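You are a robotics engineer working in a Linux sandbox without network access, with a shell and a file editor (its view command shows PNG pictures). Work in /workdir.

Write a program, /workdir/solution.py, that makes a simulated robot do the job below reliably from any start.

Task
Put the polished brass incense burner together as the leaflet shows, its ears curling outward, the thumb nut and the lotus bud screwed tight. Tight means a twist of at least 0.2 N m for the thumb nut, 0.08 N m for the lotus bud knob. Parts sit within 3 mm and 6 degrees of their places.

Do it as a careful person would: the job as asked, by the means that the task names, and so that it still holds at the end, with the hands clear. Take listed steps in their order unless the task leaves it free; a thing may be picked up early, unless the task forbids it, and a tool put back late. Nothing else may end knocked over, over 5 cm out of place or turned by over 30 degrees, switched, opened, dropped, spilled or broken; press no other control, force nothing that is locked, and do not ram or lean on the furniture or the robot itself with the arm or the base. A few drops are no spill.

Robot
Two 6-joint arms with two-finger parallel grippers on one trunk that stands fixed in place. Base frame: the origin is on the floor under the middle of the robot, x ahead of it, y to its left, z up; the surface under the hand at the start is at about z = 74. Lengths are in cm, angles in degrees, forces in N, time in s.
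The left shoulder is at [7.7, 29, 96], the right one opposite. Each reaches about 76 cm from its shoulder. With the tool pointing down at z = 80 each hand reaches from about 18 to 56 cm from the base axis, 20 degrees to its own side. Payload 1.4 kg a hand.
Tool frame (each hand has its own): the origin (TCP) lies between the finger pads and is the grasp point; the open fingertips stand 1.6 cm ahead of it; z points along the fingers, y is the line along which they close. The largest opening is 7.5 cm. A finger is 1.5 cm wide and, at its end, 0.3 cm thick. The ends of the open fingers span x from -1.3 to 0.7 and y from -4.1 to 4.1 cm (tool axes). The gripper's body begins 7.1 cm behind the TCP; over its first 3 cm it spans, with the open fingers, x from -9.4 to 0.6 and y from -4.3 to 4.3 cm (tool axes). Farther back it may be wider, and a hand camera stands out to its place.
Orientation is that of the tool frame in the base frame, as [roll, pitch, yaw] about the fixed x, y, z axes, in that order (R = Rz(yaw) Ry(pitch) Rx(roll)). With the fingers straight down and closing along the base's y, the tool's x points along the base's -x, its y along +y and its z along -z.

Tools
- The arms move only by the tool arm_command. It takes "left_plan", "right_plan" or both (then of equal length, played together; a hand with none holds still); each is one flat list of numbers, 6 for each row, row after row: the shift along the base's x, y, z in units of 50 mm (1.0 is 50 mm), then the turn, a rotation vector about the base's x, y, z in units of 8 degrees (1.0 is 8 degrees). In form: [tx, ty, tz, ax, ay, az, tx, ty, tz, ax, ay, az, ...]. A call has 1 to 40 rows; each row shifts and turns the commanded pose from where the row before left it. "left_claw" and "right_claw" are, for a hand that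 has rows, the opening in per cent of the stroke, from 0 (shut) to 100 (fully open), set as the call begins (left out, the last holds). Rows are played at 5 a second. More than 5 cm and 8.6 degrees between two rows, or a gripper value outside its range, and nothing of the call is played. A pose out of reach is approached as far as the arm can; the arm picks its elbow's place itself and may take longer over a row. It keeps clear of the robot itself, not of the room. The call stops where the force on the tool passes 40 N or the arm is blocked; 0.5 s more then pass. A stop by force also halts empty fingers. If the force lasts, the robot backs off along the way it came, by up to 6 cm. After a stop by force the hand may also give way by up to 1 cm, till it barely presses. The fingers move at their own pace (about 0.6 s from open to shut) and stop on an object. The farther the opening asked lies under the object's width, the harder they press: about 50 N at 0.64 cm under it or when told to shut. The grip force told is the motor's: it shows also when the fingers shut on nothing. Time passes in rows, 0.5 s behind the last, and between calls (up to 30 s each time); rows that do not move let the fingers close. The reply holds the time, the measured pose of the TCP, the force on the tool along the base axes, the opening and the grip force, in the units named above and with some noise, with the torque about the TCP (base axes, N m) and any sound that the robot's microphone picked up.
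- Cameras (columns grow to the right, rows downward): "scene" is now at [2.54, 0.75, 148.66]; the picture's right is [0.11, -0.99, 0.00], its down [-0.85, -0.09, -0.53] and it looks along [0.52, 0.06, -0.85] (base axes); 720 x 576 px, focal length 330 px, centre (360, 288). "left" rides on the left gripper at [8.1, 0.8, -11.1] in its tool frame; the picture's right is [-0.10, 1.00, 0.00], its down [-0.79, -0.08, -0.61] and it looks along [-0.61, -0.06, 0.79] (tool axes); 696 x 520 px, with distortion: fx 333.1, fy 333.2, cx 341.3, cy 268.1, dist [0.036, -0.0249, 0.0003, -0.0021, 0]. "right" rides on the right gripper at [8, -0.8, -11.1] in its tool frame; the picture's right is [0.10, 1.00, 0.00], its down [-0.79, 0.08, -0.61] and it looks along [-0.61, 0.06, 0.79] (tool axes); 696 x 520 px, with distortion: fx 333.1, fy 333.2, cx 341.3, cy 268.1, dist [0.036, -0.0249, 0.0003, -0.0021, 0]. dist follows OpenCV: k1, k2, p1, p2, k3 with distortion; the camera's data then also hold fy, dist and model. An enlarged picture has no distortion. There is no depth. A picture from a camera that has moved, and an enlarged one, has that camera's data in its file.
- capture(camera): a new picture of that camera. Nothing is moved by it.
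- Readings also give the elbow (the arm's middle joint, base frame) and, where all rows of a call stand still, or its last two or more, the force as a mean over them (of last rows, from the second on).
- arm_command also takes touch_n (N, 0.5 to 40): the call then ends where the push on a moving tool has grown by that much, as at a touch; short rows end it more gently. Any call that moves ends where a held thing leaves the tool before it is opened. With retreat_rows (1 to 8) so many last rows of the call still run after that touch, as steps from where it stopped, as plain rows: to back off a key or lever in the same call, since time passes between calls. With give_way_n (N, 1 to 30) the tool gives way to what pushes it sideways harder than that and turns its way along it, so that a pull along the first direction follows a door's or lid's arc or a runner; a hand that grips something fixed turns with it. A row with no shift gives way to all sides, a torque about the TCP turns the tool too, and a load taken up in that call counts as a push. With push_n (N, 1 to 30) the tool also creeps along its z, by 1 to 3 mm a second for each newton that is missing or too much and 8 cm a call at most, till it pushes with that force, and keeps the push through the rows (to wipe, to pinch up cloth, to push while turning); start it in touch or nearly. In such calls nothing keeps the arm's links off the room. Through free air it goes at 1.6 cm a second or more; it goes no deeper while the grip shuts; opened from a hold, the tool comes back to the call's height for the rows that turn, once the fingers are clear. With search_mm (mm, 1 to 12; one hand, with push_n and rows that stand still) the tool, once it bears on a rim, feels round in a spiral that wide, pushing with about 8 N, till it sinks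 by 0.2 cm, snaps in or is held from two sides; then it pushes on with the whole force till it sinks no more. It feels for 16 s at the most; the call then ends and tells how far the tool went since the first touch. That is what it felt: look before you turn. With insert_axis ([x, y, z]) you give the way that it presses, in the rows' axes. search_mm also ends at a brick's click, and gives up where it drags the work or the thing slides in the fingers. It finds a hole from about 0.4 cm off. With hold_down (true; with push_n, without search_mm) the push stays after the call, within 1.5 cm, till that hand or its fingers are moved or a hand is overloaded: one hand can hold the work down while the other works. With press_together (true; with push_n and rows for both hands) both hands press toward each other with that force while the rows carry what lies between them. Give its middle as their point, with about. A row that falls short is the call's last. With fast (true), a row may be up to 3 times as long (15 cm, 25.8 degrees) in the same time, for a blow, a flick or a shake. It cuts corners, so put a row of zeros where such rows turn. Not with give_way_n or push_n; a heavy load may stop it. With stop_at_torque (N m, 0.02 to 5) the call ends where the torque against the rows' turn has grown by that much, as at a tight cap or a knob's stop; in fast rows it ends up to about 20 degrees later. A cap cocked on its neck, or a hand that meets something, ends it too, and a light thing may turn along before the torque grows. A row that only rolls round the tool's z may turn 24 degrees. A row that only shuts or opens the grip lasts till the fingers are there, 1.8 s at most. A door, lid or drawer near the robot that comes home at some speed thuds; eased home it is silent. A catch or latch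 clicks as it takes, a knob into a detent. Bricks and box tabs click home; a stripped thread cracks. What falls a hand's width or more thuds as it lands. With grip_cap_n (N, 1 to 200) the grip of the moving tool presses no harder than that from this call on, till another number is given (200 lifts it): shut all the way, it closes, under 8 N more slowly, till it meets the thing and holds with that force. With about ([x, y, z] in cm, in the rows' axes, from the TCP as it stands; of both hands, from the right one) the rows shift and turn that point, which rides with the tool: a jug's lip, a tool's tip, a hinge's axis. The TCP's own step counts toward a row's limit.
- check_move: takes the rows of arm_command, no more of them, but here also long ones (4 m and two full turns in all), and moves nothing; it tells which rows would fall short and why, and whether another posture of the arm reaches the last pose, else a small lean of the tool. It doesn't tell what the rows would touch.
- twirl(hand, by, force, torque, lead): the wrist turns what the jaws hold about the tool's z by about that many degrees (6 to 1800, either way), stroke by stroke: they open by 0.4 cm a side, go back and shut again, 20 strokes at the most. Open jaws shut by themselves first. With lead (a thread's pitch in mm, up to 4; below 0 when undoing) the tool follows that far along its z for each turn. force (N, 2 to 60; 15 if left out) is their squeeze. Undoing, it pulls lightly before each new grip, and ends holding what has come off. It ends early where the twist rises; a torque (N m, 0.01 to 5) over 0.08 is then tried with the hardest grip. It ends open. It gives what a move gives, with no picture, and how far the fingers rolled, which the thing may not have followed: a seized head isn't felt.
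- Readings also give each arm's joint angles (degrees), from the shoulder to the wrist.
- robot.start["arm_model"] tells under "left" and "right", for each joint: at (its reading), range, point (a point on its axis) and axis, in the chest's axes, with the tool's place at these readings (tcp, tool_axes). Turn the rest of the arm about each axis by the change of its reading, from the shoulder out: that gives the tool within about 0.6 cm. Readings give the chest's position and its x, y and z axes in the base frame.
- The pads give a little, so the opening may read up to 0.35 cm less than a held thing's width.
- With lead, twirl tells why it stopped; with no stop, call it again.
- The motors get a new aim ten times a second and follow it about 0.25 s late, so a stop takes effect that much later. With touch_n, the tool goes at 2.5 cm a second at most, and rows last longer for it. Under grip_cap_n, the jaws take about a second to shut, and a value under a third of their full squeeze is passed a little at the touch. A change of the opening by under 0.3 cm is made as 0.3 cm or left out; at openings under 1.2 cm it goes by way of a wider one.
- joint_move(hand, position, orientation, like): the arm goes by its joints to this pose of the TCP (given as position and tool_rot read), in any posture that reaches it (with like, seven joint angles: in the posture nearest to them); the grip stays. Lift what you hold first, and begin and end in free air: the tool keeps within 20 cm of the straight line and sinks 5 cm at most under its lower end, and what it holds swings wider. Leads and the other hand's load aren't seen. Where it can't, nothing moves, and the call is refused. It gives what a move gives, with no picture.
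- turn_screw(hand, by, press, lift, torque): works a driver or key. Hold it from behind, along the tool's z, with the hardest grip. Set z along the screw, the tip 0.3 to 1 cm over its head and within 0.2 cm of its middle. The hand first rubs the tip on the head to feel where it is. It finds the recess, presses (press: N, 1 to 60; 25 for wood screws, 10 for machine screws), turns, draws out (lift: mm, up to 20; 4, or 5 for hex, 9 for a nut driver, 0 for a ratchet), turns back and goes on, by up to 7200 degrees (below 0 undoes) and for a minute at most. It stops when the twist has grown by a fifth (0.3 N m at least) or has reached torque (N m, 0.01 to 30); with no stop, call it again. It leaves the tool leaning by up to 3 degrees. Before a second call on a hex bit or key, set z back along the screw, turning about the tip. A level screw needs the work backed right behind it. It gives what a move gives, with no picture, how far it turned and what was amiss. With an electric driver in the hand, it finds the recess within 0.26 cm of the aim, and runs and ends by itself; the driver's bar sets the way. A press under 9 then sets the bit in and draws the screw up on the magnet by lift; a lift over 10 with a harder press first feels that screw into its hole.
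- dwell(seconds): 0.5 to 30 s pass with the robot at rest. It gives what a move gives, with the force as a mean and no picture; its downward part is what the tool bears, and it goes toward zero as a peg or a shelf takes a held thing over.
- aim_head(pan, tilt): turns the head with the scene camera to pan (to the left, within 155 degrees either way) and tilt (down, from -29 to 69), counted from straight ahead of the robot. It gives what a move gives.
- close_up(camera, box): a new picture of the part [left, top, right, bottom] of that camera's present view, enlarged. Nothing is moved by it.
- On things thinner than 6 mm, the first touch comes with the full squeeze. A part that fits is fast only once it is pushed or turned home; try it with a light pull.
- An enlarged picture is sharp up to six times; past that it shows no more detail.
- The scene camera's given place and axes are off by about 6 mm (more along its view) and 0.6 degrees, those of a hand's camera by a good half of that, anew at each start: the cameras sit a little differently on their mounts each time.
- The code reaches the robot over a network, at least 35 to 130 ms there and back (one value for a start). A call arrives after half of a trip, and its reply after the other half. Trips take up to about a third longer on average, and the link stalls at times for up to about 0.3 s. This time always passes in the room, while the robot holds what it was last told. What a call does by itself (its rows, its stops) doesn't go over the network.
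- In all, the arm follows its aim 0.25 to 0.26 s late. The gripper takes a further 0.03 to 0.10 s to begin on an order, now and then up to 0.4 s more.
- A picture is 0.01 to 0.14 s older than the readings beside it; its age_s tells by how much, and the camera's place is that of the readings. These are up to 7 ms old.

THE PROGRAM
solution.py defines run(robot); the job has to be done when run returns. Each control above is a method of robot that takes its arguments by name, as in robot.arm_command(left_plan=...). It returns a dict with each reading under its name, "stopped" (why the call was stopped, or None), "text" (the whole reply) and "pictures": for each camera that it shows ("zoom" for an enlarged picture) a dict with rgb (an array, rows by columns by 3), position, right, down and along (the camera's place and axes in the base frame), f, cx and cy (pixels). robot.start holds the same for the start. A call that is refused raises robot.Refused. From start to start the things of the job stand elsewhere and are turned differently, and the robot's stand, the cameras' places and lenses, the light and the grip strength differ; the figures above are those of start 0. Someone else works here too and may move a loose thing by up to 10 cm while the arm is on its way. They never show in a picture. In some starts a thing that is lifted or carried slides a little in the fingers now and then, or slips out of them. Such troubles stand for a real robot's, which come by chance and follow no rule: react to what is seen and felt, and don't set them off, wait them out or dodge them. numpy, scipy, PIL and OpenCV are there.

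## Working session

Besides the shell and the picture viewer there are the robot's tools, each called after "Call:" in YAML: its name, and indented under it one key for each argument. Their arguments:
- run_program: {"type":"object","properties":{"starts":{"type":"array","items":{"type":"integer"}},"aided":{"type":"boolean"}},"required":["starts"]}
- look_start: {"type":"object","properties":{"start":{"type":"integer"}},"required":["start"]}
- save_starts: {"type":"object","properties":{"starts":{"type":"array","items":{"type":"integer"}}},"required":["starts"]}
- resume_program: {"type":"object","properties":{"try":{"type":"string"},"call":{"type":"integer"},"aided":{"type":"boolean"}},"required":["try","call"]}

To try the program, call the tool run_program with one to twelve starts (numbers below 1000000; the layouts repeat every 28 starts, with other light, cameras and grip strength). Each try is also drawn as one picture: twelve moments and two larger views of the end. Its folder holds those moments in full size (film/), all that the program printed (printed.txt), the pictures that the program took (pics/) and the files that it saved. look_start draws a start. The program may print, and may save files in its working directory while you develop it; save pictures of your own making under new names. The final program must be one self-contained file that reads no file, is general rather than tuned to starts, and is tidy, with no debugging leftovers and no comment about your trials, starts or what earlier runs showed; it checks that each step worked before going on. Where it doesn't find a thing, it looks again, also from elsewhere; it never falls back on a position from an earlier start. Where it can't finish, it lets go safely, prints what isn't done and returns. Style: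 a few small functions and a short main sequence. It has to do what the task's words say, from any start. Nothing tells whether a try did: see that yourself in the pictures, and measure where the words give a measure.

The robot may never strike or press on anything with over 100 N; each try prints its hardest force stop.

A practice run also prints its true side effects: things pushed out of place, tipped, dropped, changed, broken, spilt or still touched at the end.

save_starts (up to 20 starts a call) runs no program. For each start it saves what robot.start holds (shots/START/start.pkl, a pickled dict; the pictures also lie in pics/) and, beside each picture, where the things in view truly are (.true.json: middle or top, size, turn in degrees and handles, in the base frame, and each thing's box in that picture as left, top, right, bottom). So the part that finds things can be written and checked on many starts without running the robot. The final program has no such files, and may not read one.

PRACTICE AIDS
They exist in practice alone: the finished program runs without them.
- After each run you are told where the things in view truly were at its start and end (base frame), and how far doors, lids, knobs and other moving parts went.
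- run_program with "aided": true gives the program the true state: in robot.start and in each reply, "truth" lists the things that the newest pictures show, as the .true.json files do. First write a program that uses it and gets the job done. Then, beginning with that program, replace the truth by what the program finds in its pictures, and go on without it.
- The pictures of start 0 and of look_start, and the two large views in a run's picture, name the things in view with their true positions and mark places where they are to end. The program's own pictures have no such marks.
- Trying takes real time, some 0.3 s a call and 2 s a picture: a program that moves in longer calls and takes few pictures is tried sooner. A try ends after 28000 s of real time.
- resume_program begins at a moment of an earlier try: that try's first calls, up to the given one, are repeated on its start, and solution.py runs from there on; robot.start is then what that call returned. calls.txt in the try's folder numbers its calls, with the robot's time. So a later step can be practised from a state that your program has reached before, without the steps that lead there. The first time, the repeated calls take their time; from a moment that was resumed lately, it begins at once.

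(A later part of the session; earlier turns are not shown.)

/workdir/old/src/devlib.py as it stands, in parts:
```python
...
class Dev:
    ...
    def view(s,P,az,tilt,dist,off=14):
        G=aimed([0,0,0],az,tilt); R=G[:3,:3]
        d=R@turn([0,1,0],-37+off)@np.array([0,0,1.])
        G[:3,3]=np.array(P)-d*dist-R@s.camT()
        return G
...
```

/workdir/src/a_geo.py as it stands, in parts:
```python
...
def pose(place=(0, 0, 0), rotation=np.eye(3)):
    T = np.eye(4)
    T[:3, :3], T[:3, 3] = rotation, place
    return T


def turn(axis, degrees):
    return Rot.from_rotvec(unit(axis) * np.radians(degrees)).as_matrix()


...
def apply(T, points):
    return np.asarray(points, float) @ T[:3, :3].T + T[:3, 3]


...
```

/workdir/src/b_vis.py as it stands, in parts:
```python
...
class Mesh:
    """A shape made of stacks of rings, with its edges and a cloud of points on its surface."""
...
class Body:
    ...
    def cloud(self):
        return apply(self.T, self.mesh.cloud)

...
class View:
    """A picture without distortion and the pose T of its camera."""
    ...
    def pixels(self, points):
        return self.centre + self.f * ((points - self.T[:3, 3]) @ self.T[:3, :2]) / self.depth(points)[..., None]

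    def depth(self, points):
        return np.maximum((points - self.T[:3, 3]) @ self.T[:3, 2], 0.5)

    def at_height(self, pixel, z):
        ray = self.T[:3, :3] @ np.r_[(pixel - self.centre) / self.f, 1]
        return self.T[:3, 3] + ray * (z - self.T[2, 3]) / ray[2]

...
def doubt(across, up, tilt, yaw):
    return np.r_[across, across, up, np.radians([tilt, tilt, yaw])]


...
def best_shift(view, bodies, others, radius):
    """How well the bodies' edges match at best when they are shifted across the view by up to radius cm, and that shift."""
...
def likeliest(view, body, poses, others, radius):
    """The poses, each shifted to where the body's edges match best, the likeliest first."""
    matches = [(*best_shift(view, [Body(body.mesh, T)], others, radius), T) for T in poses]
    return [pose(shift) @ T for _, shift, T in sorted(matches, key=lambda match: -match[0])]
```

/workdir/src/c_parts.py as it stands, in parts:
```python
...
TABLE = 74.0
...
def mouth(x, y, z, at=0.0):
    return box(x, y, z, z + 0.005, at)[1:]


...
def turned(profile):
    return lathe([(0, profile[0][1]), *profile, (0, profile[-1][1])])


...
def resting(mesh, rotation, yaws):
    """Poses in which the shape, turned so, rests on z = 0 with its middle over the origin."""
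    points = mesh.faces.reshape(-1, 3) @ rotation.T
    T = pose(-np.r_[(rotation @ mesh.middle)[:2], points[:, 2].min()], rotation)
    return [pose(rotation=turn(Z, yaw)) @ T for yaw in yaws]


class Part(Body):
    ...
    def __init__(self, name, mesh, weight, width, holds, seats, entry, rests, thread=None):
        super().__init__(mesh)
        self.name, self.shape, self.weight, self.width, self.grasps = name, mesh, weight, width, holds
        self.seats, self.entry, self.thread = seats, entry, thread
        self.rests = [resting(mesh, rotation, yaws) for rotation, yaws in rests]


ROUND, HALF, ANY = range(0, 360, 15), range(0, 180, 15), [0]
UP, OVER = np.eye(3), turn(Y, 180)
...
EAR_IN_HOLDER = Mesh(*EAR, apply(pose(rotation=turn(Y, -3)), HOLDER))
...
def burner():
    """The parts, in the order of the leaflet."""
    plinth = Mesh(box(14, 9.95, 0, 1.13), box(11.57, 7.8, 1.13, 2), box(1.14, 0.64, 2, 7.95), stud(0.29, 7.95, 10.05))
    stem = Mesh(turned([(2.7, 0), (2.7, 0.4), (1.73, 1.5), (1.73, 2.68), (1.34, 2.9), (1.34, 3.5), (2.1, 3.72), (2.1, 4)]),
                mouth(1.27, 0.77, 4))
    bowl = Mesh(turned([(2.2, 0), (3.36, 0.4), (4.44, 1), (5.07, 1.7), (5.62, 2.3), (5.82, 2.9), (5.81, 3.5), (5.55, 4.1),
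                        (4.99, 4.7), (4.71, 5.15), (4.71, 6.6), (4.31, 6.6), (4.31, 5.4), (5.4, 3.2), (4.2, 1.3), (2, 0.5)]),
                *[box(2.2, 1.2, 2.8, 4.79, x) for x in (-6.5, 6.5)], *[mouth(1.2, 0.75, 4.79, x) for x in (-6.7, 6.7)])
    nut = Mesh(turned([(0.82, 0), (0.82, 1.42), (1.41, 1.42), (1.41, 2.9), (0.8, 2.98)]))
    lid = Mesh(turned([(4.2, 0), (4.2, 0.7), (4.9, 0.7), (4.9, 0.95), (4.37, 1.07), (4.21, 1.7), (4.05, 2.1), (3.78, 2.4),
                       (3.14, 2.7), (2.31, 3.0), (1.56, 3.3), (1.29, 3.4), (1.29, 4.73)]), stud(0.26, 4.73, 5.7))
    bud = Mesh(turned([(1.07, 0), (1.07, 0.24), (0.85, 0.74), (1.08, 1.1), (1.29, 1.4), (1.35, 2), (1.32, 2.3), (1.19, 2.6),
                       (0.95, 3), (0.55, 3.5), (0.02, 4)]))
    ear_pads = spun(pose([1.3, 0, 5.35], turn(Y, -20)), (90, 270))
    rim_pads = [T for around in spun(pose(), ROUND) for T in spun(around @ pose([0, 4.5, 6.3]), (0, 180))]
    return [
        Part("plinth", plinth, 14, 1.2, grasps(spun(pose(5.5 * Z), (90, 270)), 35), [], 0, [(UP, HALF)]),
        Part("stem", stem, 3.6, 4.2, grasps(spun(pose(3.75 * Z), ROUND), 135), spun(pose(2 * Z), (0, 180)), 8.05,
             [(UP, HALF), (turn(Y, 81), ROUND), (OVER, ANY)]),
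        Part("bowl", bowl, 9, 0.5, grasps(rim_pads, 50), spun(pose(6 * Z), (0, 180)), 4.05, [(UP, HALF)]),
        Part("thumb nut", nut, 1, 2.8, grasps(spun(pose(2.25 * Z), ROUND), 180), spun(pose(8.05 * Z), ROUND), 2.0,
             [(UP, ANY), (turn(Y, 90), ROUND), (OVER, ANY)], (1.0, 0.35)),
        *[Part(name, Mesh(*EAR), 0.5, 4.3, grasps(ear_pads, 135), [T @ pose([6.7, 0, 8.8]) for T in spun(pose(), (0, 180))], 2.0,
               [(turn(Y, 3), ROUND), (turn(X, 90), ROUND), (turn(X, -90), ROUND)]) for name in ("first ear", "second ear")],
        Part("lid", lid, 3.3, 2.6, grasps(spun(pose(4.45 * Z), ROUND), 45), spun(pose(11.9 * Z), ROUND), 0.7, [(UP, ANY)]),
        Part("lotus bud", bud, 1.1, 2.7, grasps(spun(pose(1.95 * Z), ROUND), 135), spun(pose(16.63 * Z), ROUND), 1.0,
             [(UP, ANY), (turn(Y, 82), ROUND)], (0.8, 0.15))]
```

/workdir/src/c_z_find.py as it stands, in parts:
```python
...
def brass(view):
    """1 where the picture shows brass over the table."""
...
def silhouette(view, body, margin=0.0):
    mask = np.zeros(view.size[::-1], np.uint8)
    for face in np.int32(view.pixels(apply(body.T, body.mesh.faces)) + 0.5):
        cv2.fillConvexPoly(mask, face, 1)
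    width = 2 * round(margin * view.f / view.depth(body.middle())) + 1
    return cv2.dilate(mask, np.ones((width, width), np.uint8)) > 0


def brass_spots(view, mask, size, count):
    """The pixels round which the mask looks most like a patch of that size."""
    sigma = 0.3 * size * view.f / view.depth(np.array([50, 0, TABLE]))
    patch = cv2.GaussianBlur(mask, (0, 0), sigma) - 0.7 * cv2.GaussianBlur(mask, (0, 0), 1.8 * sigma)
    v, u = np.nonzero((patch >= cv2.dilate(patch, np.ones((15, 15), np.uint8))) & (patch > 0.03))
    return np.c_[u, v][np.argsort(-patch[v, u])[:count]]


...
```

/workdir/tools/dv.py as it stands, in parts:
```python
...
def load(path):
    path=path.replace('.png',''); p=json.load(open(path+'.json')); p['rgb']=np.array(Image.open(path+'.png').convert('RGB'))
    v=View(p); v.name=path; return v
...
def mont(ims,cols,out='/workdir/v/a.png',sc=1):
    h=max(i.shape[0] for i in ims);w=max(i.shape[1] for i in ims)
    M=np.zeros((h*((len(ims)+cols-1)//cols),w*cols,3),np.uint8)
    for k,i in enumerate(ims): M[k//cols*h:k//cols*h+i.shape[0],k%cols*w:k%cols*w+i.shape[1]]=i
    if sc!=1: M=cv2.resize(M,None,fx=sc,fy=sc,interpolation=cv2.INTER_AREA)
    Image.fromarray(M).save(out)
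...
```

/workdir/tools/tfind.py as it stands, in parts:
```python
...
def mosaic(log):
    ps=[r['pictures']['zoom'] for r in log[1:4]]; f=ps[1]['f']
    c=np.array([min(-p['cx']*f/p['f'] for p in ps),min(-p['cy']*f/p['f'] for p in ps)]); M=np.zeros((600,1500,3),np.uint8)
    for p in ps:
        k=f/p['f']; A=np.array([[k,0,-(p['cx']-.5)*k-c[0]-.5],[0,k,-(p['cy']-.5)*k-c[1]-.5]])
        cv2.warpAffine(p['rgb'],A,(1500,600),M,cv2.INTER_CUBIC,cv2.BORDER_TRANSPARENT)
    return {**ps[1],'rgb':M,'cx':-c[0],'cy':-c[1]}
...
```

View /workdir/v/a.png

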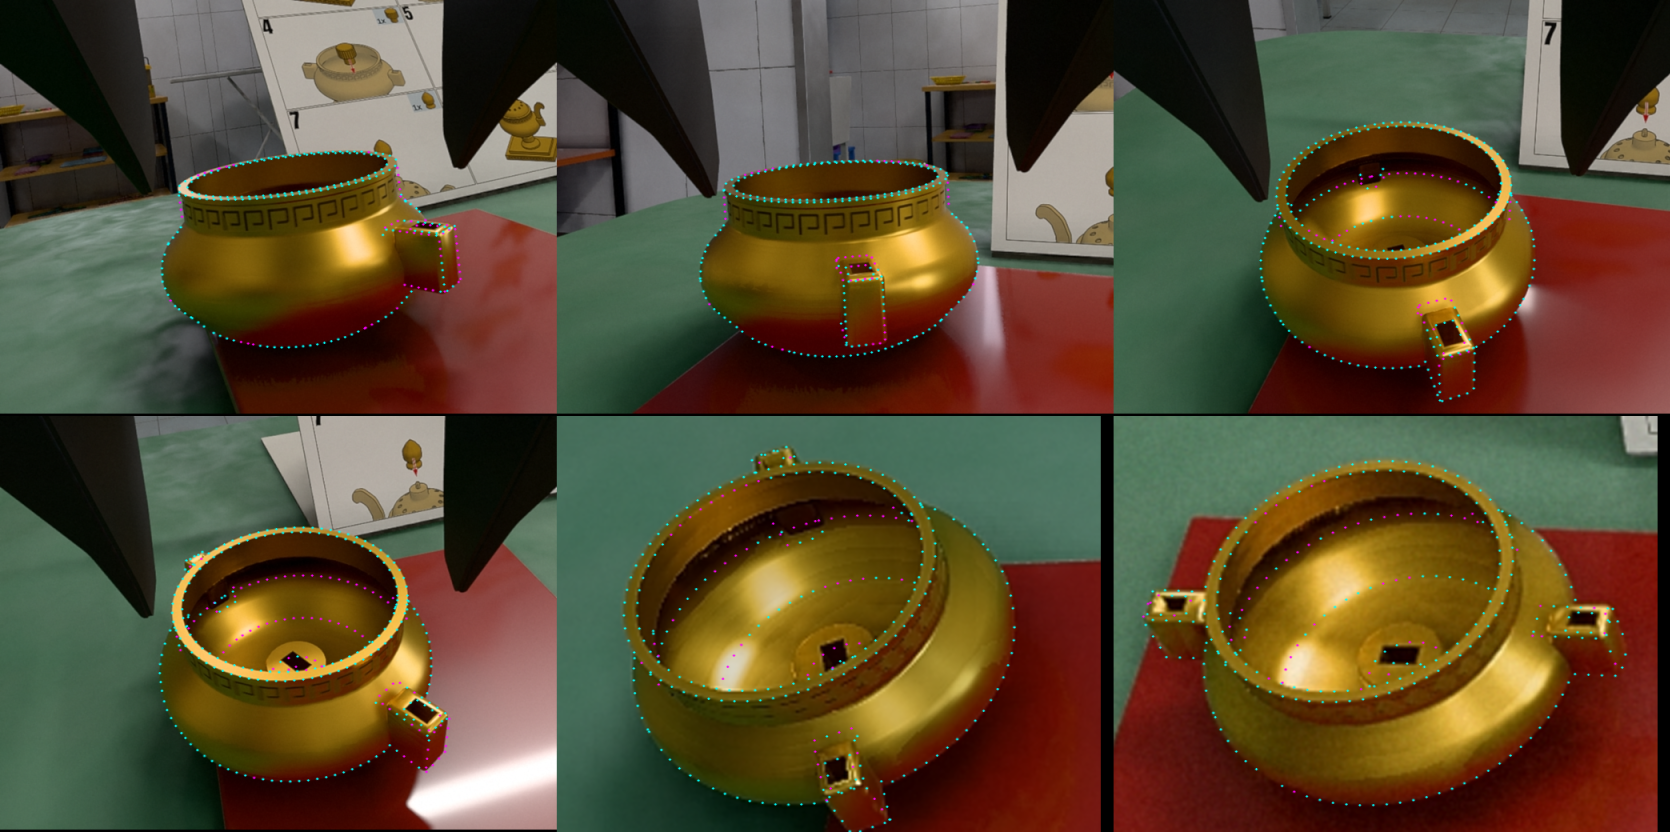

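```bash
cd /workdir && python3 - <<'EOF'
s=open('src/c_parts.py').read()
a=s.index('    bowl = Mesh('); b=s.index('    nut = Mesh(')
s=s[:a]+'''    bowl = Mesh(turned([(2.2, 0), (3.68, 0.5), (4.61, 1.08), (5.25, 1.75), (5.72, 2.35), (5.9, 2.95), (5.85, 3.55), (5.58, 4.15),
                        (4.97, 4.73), (4.68, 5.15), (4.76, 6.6), (4.37, 6.6), (4.37, 5.5), (5.2, 4.1), (5.45, 3.1), (5, 2), (3.9, 1.2),
                        (1.28, 0.9), (1.28, 1.5)]), mouth(1.27, 0.77, 1.5),
                *[box(1.9, 1.2, 2.65, 4.72, x) for x in (-6.55, 6.55)], *[mouth(1.2, 0.76, 4.72, x) for x in (-6.75, 6.75)])
'''+s[b:]
open('src/c_parts.py','w').write(s)
s=open('src/c_z_find.py').read()
a=s.index('def brass_spots')
s=s[:a]+'''def brass_spots(view, mask, size):
    """The pixels round which the mask looks most like a patch of that size. Far ones, toward the leaflet, come last."""
    sigma = 0.3 * size * view.f / view.depth(np.array([50, 0, TABLE]))
    patch = cv2.GaussianBlur(mask, (0, 0), sigma) - 0.7 * cv2.GaussianBlur(mask, (0, 0), 1.8 * sigma)
    spots = np.argwhere((patch >= cv2.dilate(patch, np.ones((15, 15), np.uint8))) & (patch > 0.03))[:, ::-1]
    return sorted(spots, key=lambda spot: -patch[spot[1], spot[0]] * np.clip((71 - view.at_height(spot, TABLE)[0]) / 4, 0.1, 1))


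def match(view, mask, mesh, T):
    """Fits the shape, starting from T and resting on the table. Gives a score, the shape and its pose."""
    body = Body(mesh, T)
    for reaches in ((8, 5), (4, 3, 2)):
        middle = body.middle()
        height = middle[2] - body.cloud()[:, 2].min() + TABLE + 0.4
        body.T = pose(view.at_height(view.pixels(middle), height) - middle) @ body.T
        shown, = fit([view], [body], {body: doubt(1, 0.3, 4, 20)}, (), reaches)
    inside = mask[silhouette(view, body)]
    beyond = mask[silhouette(view, body, 0.8) & ~silhouette(view, body, 0.2)].sum() / (inside.sum() + 1)
    return shown - min(beyond, 1) / 2 - (inside.sum() <= 0.03 * len(inside)), mesh, body.T


def find(view, mask, part):
    """Sets the part's pose to the best match among the brass patches, or to None."""
    best = (0.5, part.shape, None)
    part.dbg = []
    for rank, (mesh, rests) in enumerate(part.rests):
        height = apply(rests[0], mesh.middle)[2]
        for spot in brass_spots(view, mask, part.patch)[:5 if part.patch < 9 else 2]:
            place = pose(view.at_height(spot, TABLE + 0.4 + height) - height * Z)
            for T in likeliest(view, Body(mesh), [place @ T for T in rests], (), 1.2 + 0.3 * mesh.size)[:2]:
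                m = match(view, mask, mesh, T)
                part.dbg.append(m[0]); part.dbg.sort(reverse=True)
                best = max(best, m, key=lambda m: m[0])
            if best[0] > 0.75 and part.patch != 3:
                break
        if best[0] > 0.75 and part.patch != 3:
            break
    _, part.mesh, part.T = best


def find_all(view, parts, fixed):
    mask = brass(view)
    for part in [*fixed, *sorted(parts, key=lambda p: -p.patch)]:
        if part in parts:
            find(view, mask, part)
        if part.T is not None:
            mask[silhouette(view, part, 0.4)] = 0
'''
open('src/c_z_find.py','w').write(s)
s=open('src/c_parts.py').read()
s=s.replace("self.rests = [resting(mesh, rotation, yaws) for rotation, yaws in rests]","""self.rests = [(mesh, resting(mesh, rotation, yaws)) for rotation, yaws in rests]
        self.patch = {'plinth':11,'bowl':10.5,'lid':9.5,'stem':5,'thumb nut':3,'lotus bud':3}.get(name,2.5)
        if 'ear' in name: self.rests[0]=(EAR_IN_HOLDER,self.rests[0][1])""")
s=s.replace('4.05, [(UP, HALF)])','4.05, [(UP, HALF), *[(turn(turn(Z, a) @ X, 18), HALF) for a in range(0, 360, 60)]])')
open('src/c_parts.py','w').write(s)
EOF
export OMP_NUM_THREADS=1; (python3 tools/tfind.py 0 1 2 3 4 5 > /tmp/o1 2>&1 & python3 tools/tfind.py 6 7 8 9 10 11 > /tmp/o2 2>&1; wait); cat /tmp/o1 /tmp/o2
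```

```text
0 10s | pli 0.90 d1.5 t1/0 y-0 | ste 0.90 d1.5 t10/10 y2 | bow 0.79 d1.7 t1/0 y-10 | nut 0.94 d1.7 t1/0 | ear 0.86 d1.6 t2/3 y1 | ear 0.81 d1.6 t3/3 y-2 | lid 0.91 d1.2 t1/0 | bud 0.84 d1.3 t83/90 
1 6s | pli 0.86 d2.3 t1/0 y-1 | ste 0.88 d2.4 t0/0 y-1 | bow 0.79 d2.7 t1/0 y-6 | nut 0.95 d2.3 t1/0 | ear 0.85 d2.2 t3/3 y-2 | ear 0.84 d2.3 t2/3 y1 | lid 0.93 d2.1 t1/0 | bud 0.93 d2.1 t83/90 
2 7s | pli 0.87 d0.3 t0/0 y0 | ste 0.89 d1.0 t10/10 y4 | bow 0.85 d0.8 t0/0 y0 | nut 0.76 d0.4 t176/180 | ear 0.88 d0.5 t3/3 y-1 | ear 0.87 d0.5 t2/3 y2 | lid 0.93 d0.4 t1/0 | bud 0.91 d0.7 t88/90 
3 4s | pli 0.85 d1.4 t1/0 y-1 | ste 0.81 d1.5 t1/0 y6 | bow 0.76 d0.9 t1/0 y-1 | nut 0.82 d1.0 t1/0 | ear 0.86 d1.0 t2/3 y-2 | ear 0.88 d0.9 t3/3 y1 | lid 0.92 d1.1 t1/0 | bud 0.82 d0.9 t83/90 
4 6s | pli 0.83 d0.9 t0/0 y-1 | ste 0.88 d0.8 t1/0 y1 | bow 0.83 d1.2 t0/0 y-1 | nut 0.93 d1.2 t1/0 | first ear NONE [0.37 0.36] | second ear NONE [0.37 0.36] | lid 0.92 d1.2 t1/0 | bud 0.85 d1.3 t84/90 
5 6s | pli 0.85 d0.4 t1/0 y0 | ste 0.92 d0.9 t1/0 y3 | bow 0.84 d1.0 t1/0 y-0 | nut 0.90 d0.6 t1/0 | ear 0.84 d0.5 t3/3 y1 | ear 0.89 d0.5 t3/3 y-1 | lid 0.93 d0.5 t0/0 | bud 0.92 d0.7 t84/90 
6 9s | pli 0.92 d0.8 t1/0 y-0 | ste 0.90 d0.6 t2/0 y-1 | bow 0.86 d1.1 t1/0 y1 | nut 0.87 d0.6 t1/0 | ear 0.85 d0.5 t3/3 y1 | ear 0.86 d0.4 t2/3 y-1 | lid 0.89 d0.7 t1/0 | bud 0.94 d0.5 t82/87 
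7 12s | pli 0.85 d1.7 t0/0 y1 | ste 0.82 d1.8 t1/0 y-1 | bow 0.87 d2.3 t20/19 y1 | nut 0.88 d1.8 t2/0 | ear 0.88 d1.8 t3/3 y-0 | ear 0.87 d1.8 t3/3 y2 | lid 0.95 d1.8 t1/0 | bud 0.90 d1.7 t81/90 
8 20s | pli 0.93 d1.2 t1/0 y0 | ste 0.81 d0.9 t1/0 y1 | bow 0.63 d1.4 t2/0 y1 | nut 0.91 d1.9 t1/0 | ear 0.82 d2.0 t4/3 y0 | ear 0.86 d1.8 t3/3 y-2 | lid 0.85 d1.2 t1/0 | bud 0.90 d1.9 t87/90 
9 5s | pli 0.91 d0.9 t0/0 y0 | ste 0.86 d0.4 t0/0 y-7 | bow 0.84 d0.2 t1/0 y0 | nut 0.85 d0.9 t1/0 | ear 0.87 d0.8 t2/3 y1 | ear 0.81 d0.8 t2/3 y-2 | lid 0.93 d0.6 t1/0 | bud 0.84 d0.8 t84/90 
10 5s | pli 0.87 d0.7 t0/0 y1 | ste 0.86 d0.9 t1/0 y2 | bow 0.79 d1.3 t1/0 y0 | nut 0.87 d0.5 t1/0 | ear 0.85 d0.4 t3/3 y-1 | ear 0.90 d0.4 t3/3 y2 | lid 0.79 d0.6 t6/11 | bud 0.87 d0.5 t83/94 
11 9s | pli 0.90 d0.4 t0/0 y-0 | ste 0.72 d0.6 t1/0 y-1 | bow 0.81 d0.6 t1/0 y-0 | nut 0.88 d0.8 t1/0 | ear 0.85 d0.8 t3/3 y-1 | ear 0.84 d0.7 t3/3 y2 | lid 0.88 d0.3 t0/0 | bud 0.81 d0.6 t85/90 
```

```bash
cd /workdir && cat > /tmp/t.py <<'EOF'
import sys; sys.argv=sys.argv[:1]
exec(open('/workdir/tools/tfind.py').read().split('ims=[]')[0])
ims=[]
for n in (4,8):
    log=pickle.load(open(f'/workdir/runs/009_start{n}/log.pkl','rb')); v=View(mosaic(log)); m=brass(v)
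    ims+=[v.rgb.astype(np.uint8)[:330,700:1300],(v.rgb*(.3+.7*m[...,None])).astype(np.uint8)[:330,700:1300]]
mont(ims,2)
EOF
python3 /tmp/t.py
```

```text
(no output)
```

View /workdir/v/a.png

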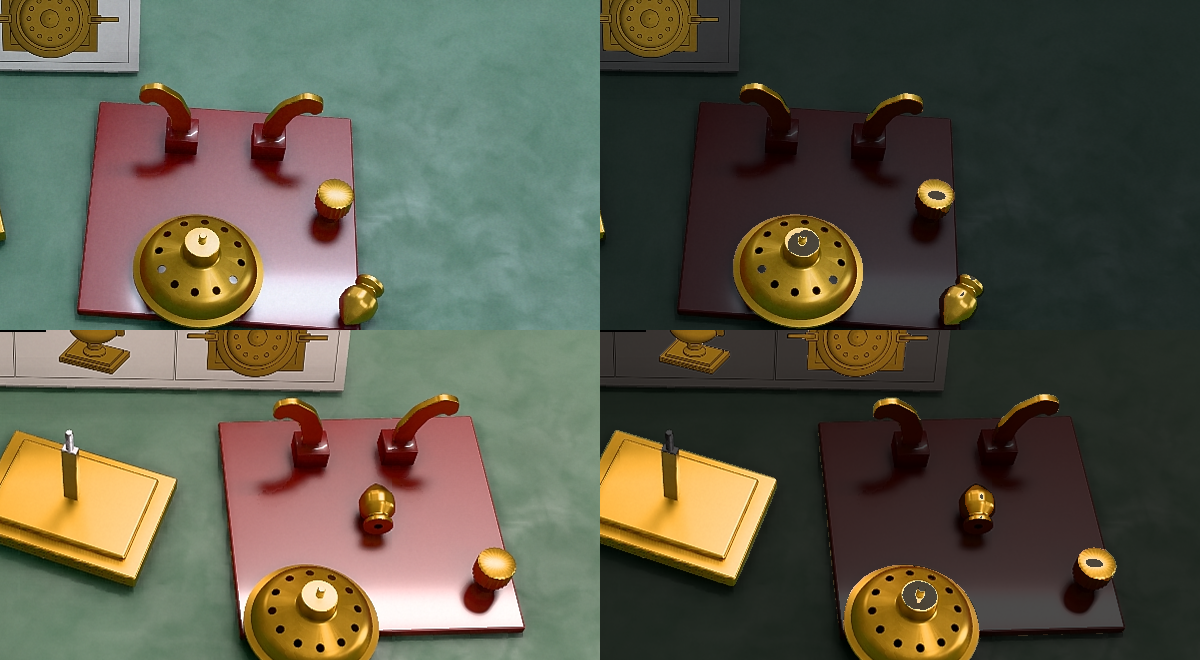

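```bash
cd /workdir && cat > /tmp/t.py <<'EOF'
import sys; sys.argv=sys.argv[:1]
exec(open('/workdir/tools/tfind.py').read().split('ims=[]')[0])
log=pickle.load(open(f'/workdir/runs/009_start4/log.pkl','rb')); v=View(mosaic(log)); m=brass(v)
P=burner(); o=[p for p in P if 'ear' not in p.name]; find_all(v,o,[])
for p in o: m[silhouette(v,p,.4)]=0
e=P[4]; mesh,rests=e.rests[0]; h=apply(rests[0],mesh.middle)[2]
for s in brass_spots(v,m,2.5)[:6]:
    place=pose(v.at_height(s,74.4+h)-h*Z); print(s,place[:3,3],[(round(best_shift(v,[Body(mesh,place@rests[k])],(),r)[0],2)) for r in(3.3,5) for k in (6,18)])
EOF
python3 /tmp/t.py
```

```text
[435  49] [63.97 30.22 74.4 ] [0.15, 0.15, 0.24, 0.19]
[751  41] [64.82  4.07 74.4 ] [0.18, 0.16, 0.19, 0.18]
[780  34] [65.59  1.67 74.4 ] [0.19, 0.19, 0.21, 0.2]
[719  34] [65.59  6.76 74.4 ] [0.17, 0.17, 0.2, 0.17]
[585  33] [65.71 17.98 74.4 ] [0.17, 0.15, 0.19, 0.17]
[1005   97] [ 58.89 -16.49  74.4 ] [0.13, 0.37, 0.22, 0.37]
```

```bash
cd /workdir && python3 - <<'EOF'
s=open('src/c_z_find.py').read()
a=s.index('def brass_spots'); b=s.index('def match')
s=s[:a]+'''def brass_spots(view, mask, size):
    """The pixels round which the mask looks most like a lone patch of that size."""
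    sigma = 0.3 * size * view.f / view.depth(np.array([50, 0, TABLE]))
    patch = cv2.GaussianBlur(mask, (0, 0), sigma) - (1.8 if size < 4 else 0.8) * cv2.GaussianBlur(mask, (0, 0), 2.2 * sigma)
    v, u = np.nonzero((patch >= cv2.dilate(patch, np.ones((41, 41), np.uint8))) & (patch > 0.02))
    return np.c_[u, v][np.argsort(-patch[v, u])][:8 if size < 4 else 4]


'''+s[b:]
a=s.index('def find('); b=s.index('def find_all')
s=s[:a]+'''def find(view, mask, part):
    """Sets the part's pose to the best match among the brass patches, or to None."""
    matches, spots = [(0.5, part.shape, None)], brass_spots(view, mask, part.patch)
    for mesh, rests in part.rests:
        height = apply(rests[0], mesh.middle)[2]
        poses = [pose(view.at_height(spot, TABLE + 0.4 + height) - height * Z) @ T for spot in spots for T in rests]
        matches += [match(view, mask, mesh, T) for T in likeliest(view, Body(mesh), poses, (), 1.5 + 0.3 * mesh.size)[:4]]
        score, part.mesh, part.T = max(matches, key=lambda m: m[0])
        part.dbg = sorted([m[0] for m in matches])[::-1]
        if score > 0.75 and part.shape.size > 5:
            break


'''+s[b:]
open('src/c_z_find.py','w').write(s)
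EOF
export OMP_NUM_THREADS=1; (python3 tools/tfind.py 0 1 2 3 4 5 > /tmp/o1 2>&1 & python3 tools/tfind.py 6 7 8 9 10 11 > /tmp/o2 2>&1; wait); cat /tmp/o1 /tmp/o2
```

```text
0 13s | pli 0.89 d1.5 t1/0 y-0 | ste 0.90 d1.5 t10/10 y1 | bow 0.79 d1.7 t1/0 y-10 | nut 0.94 d1.7 t1/0 | ear 0.86 d1.6 t2/3 y1 | second ear NONE [0.5  0.44] | lid 0.91 d1.2 t1/0 | bud 0.84 d1.3 t83/90 
1 12s | pli 0.85 d2.3 t1/0 y-1 | ste 0.89 d2.4 t0/0 y4 | bow 0.79 d2.7 t1/0 y-6 | nut 0.95 d2.3 t1/0 | ear 0.85 d2.2 t3/3 y-2 | ear 0.84 d2.3 t2/3 y1 | lid 0.93 d2.1 t1/0 | bud 0.93 d2.1 t83/90 
2 5s | pli 0.87 d0.3 t0/0 y0 | ste 0.90 d1.0 t10/10 y-2 | bow 0.85 d0.8 t0/0 y0 | nut 0.76 d0.4 t176/180 | ear 0.89 d0.5 t3/3 y-1 | ear 0.88 d0.5 t2/3 y2 | lid 0.93 d0.4 t1/0 | bud 0.91 d0.7 t88/90 
3 10s | pli 0.85 d1.4 t1/0 y-1 | ste 0.80 d1.5 t1/0 y2 | bow 0.76 d0.9 t1/0 y-1 | nut 0.82 d1.0 t1/0 | ear 0.88 d0.9 t3/3 y1 | ear 0.87 d1.0 t2/3 y-2 | lid 0.92 d1.1 t1/0 | bud 0.84 d0.9 t82/90 
4 5s | pli 0.85 d0.9 t0/0 y-1 | ste 0.88 d0.8 t1/0 y5 | bow 0.83 d1.2 t0/0 y-1 | nut 0.93 d1.2 t1/0 | ear 0.90 d1.2 t3/3 y0 | ear 0.88 d1.1 t3/3 y-1 | lid 0.92 d1.2 t1/0 | bud 0.85 d1.3 t84/90 
5 5s | pli 0.85 d0.4 t1/0 y0 | ste 0.92 d0.9 t1/0 y-5 | bow 0.84 d1.0 t1/0 y-0 | nut 0.90 d0.6 t1/0 | ear 0.89 d0.5 t3/3 y-1 | ear 0.86 d0.5 t3/3 y0 | lid 0.93 d0.5 t0/0 | bud 0.92 d0.7 t84/90 
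6 9s | pli 0.92 d0.8 t1/0 y-0 | ste 0.89 d0.6 t1/0 y-0 | bow 0.86 d1.1 t1/0 y1 | nut 0.87 d0.6 t1/0 | ear 0.86 d0.4 t2/3 y-1 | ear 0.85 d0.5 t3/3 y1 | lid 0.89 d0.7 t1/0 | bud 0.94 d0.5 t82/87 
7 10s | pli 0.84 d1.7 t1/0 y0 | ste 0.82 d1.8 t1/0 y-7 | bow 0.87 d2.3 t20/19 y1 | nut 0.88 d1.8 t2/0 | ear 0.87 d1.8 t3/3 y-0 | ear 0.86 d1.8 t3/3 y1 | lid 0.95 d1.8 t1/0 | bud 0.90 d1.7 t81/90 
8 13s | pli 0.96 d1.4 t0/0 y0 | ste 0.82 d0.9 t1/0 y4 | bow 0.63 d1.4 t2/0 y1 | nut 0.91 d1.9 t1/0 | ear 0.86 d1.8 t3/3 y-2 | ear 0.82 d2.0 t4/3 y1 | lid 0.85 d1.2 t1/0 | bud 0.90 d1.9 t87/90 
9 5s | pli 0.91 d0.9 t0/0 y0 | ste 0.86 d0.4 t0/0 y-6 | bow 0.84 d0.2 t1/0 y0 | nut 0.85 d0.9 t1/0 | ear 0.87 d0.8 t2/3 y1 | ear 0.81 d0.8 t2/3 y-2 | lid 0.92 d0.5 t1/0 | bud 0.84 d0.8 t84/90 
10 10s | pli 0.87 d0.7 t0/0 y1 | ste 0.86 d0.9 t1/0 y2 | bow 0.79 d1.3 t1/0 y0 | nut 0.87 d0.5 t1/0 | ear 0.90 d0.4 t3/3 y2 | ear 0.87 d0.4 t3/3 y-1 | lid 0.79 d0.6 t6/11 | bud 0.87 d0.5 t83/94 
11 7s | pli 0.90 d0.4 t0/0 y-0 | ste 0.72 d0.6 t1/0 y-7 | bow 0.81 d0.6 t1/0 y-0 | nut 0.88 d0.8 t1/0 | ear 0.84 d0.8 t3/3 y2 | ear 0.85 d0.8 t3/3 y-1 | lid 0.88 d0.3 t0/0 | bud 0.81 d0.6 t85/90 
```

```bash
cd /workdir && python3 - <<'EOF'
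s=open('src/c_z_find.py').read()
a=s.index('def brass_spots'); b=s.index('def match')
s=s[:a]+'''def brass_spots(view, mask, size):
    """The pixels round which the mask looks most like a lone patch of that size."""
    width = size * view.f / view.depth(np.array([50, 0, TABLE]))
    near, around = (cv2.GaussianBlur(mask, (0, 0), k * width) for k in (0.3, 0.6))
    merit, spots = np.where(near > 0.1, 2 + near - (1.6 if size < 4 else 0.6) * around, 0).astype(np.float32), []
    while merit.max() > 0 and len(spots) < 2 + 25 / size:
        spots.append(cv2.minMaxLoc(merit)[3])
        cv2.circle(merit, spots[-1], int(max(0.6 * width, 40)), 0, -1)
    return np.array(spots)


'''+s[b:]
open('src/c_z_find.py','w').write(s)
EOF
export OMP_NUM_THREADS=1; (python3 tools/tfind.py 0 1 2 3 4 5 > /tmp/o1 2>&1 & python3 tools/tfind.py 6 7 8 9 10 11 > /tmp/o2 2>&1; wait); cat /tmp/o1 /tmp/o2 | sed 's/ t[0-9]*\/[03] / /g' | cut -c1-200
```

```text
0 13s | pli 0.90 d1.5 y-0 | ste 0.90 d1.5 t10/10 y2 | bow 0.79 d1.7 y-10 | nut 0.94 d1.7 | ear 0.86 d1.6 y1 | ear 0.82 d1.6 y-2 | lid 0.91 d1.2 | bud 0.84 d1.3 t83/90 
1 13s | pli 0.86 d2.3 y-1 | ste 0.88 d2.4 y-1 | bow 0.79 d2.7 y-6 | nut 0.95 d2.3 | ear 0.85 d2.2 y-2 | ear 0.84 d2.3 y1 | lid 0.93 d2.1 | bud 0.93 d2.1 t83/90 
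2 13s | pli 0.87 d0.3 y0 | ste 0.90 d1.0 t10/10 y-2 | bow 0.85 d0.8 y0 | nut 0.76 d0.4 t176/180 | ear 0.89 d0.5 y-1 | ear 0.88 d0.5 y2 | lid 0.93 d0.4 | bud 0.91 d0.7 t88/90 
3 11s | pli 0.85 d1.4 y-1 | ste 0.80 d1.5 y2 | bow 0.77 d0.9 y-1 | nut 0.82 d1.0 | ear 0.88 d0.9 y1 | ear 0.87 d1.0 y-2 | lid 0.92 d1.1 | bud 0.82 d0.9 t83/90 
4 13s | pli 0.83 d0.9 y-1 | ste 0.88 d0.8 y5 | bow 0.83 d1.2 y-1 | nut 0.93 d1.2 | ear 0.90 d1.2 y0 | ear 0.88 d1.1 y-1 | lid 0.92 d1.2 | bud 0.85 d1.3 t84/90 
5 6s | pli 0.85 d0.4 y0 | ste 0.92 d0.9 y2 | bow 0.84 d1.0 y-0 | nut 0.90 d0.6 | ear 0.89 d0.5 y-1 | ear 0.86 d0.5 y0 | lid 0.93 d0.5 | bud 0.92 d0.7 t84/90 
6 13s | pli 0.92 d0.8 y-0 | ste 0.89 d0.6 y-0 | bow 0.86 d1.1 y1 | nut 0.87 d0.6 | ear 0.86 d0.4 y-1 | ear 0.85 d0.5 y1 | lid 0.88 d0.7 | bud 0.94 d0.5 t82/87 
7 16s | pli 0.85 d1.7 y1 | ste 0.82 d1.8 y-7 | bow 0.87 d2.3 t20/19 y1 | nut 0.88 d1.8 | ear 0.88 d1.8 y-0 | ear 0.86 d1.8 y1 | lid 0.96 d1.8 | bud 0.90 d1.7 t81/90 
8 18s | pli 0.95 d1.4 y0 | ste 0.82 d0.9 y4 | bow 0.63 d1.4 y1 | nut 0.91 d1.9 | ear 0.86 d1.8 y-2 | ear 0.82 d2.0 y1 | lid 0.86 d1.2 | bud 0.90 d1.9 t87/90 
9 12s | pli 0.91 d0.9 y0 | ste 0.87 d0.4 y4 | bow 0.84 d0.2 y0 | nut 0.85 d0.9 | ear 0.87 d0.8 y1 | ear 0.81 d0.8 y-2 | lid 0.93 d0.6 | bud 0.84 d0.8 t84/90 
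10 6s | pli 0.87 d0.7 y1 | ste 0.86 d0.9 y2 | bow 0.79 d1.3 y0 | nut 0.87 d0.5 | ear 0.90 d0.4 y2 | ear 0.86 d0.4 y-1 | lid 0.79 d0.6 t6/11 | bud 0.88 d0.5 t83/94 
11 12s | pli 0.90 d0.4 y-0 | ste 0.73 d0.6 y1 | bow 0.81 d0.6 y-0 | nut 0.88 d0.8 | ear 0.84 d0.7 y2 | ear 0.85 d0.8 y-1 | lid 0.88 d0.3 | bud 0.81 d0.6 t85/90 
```

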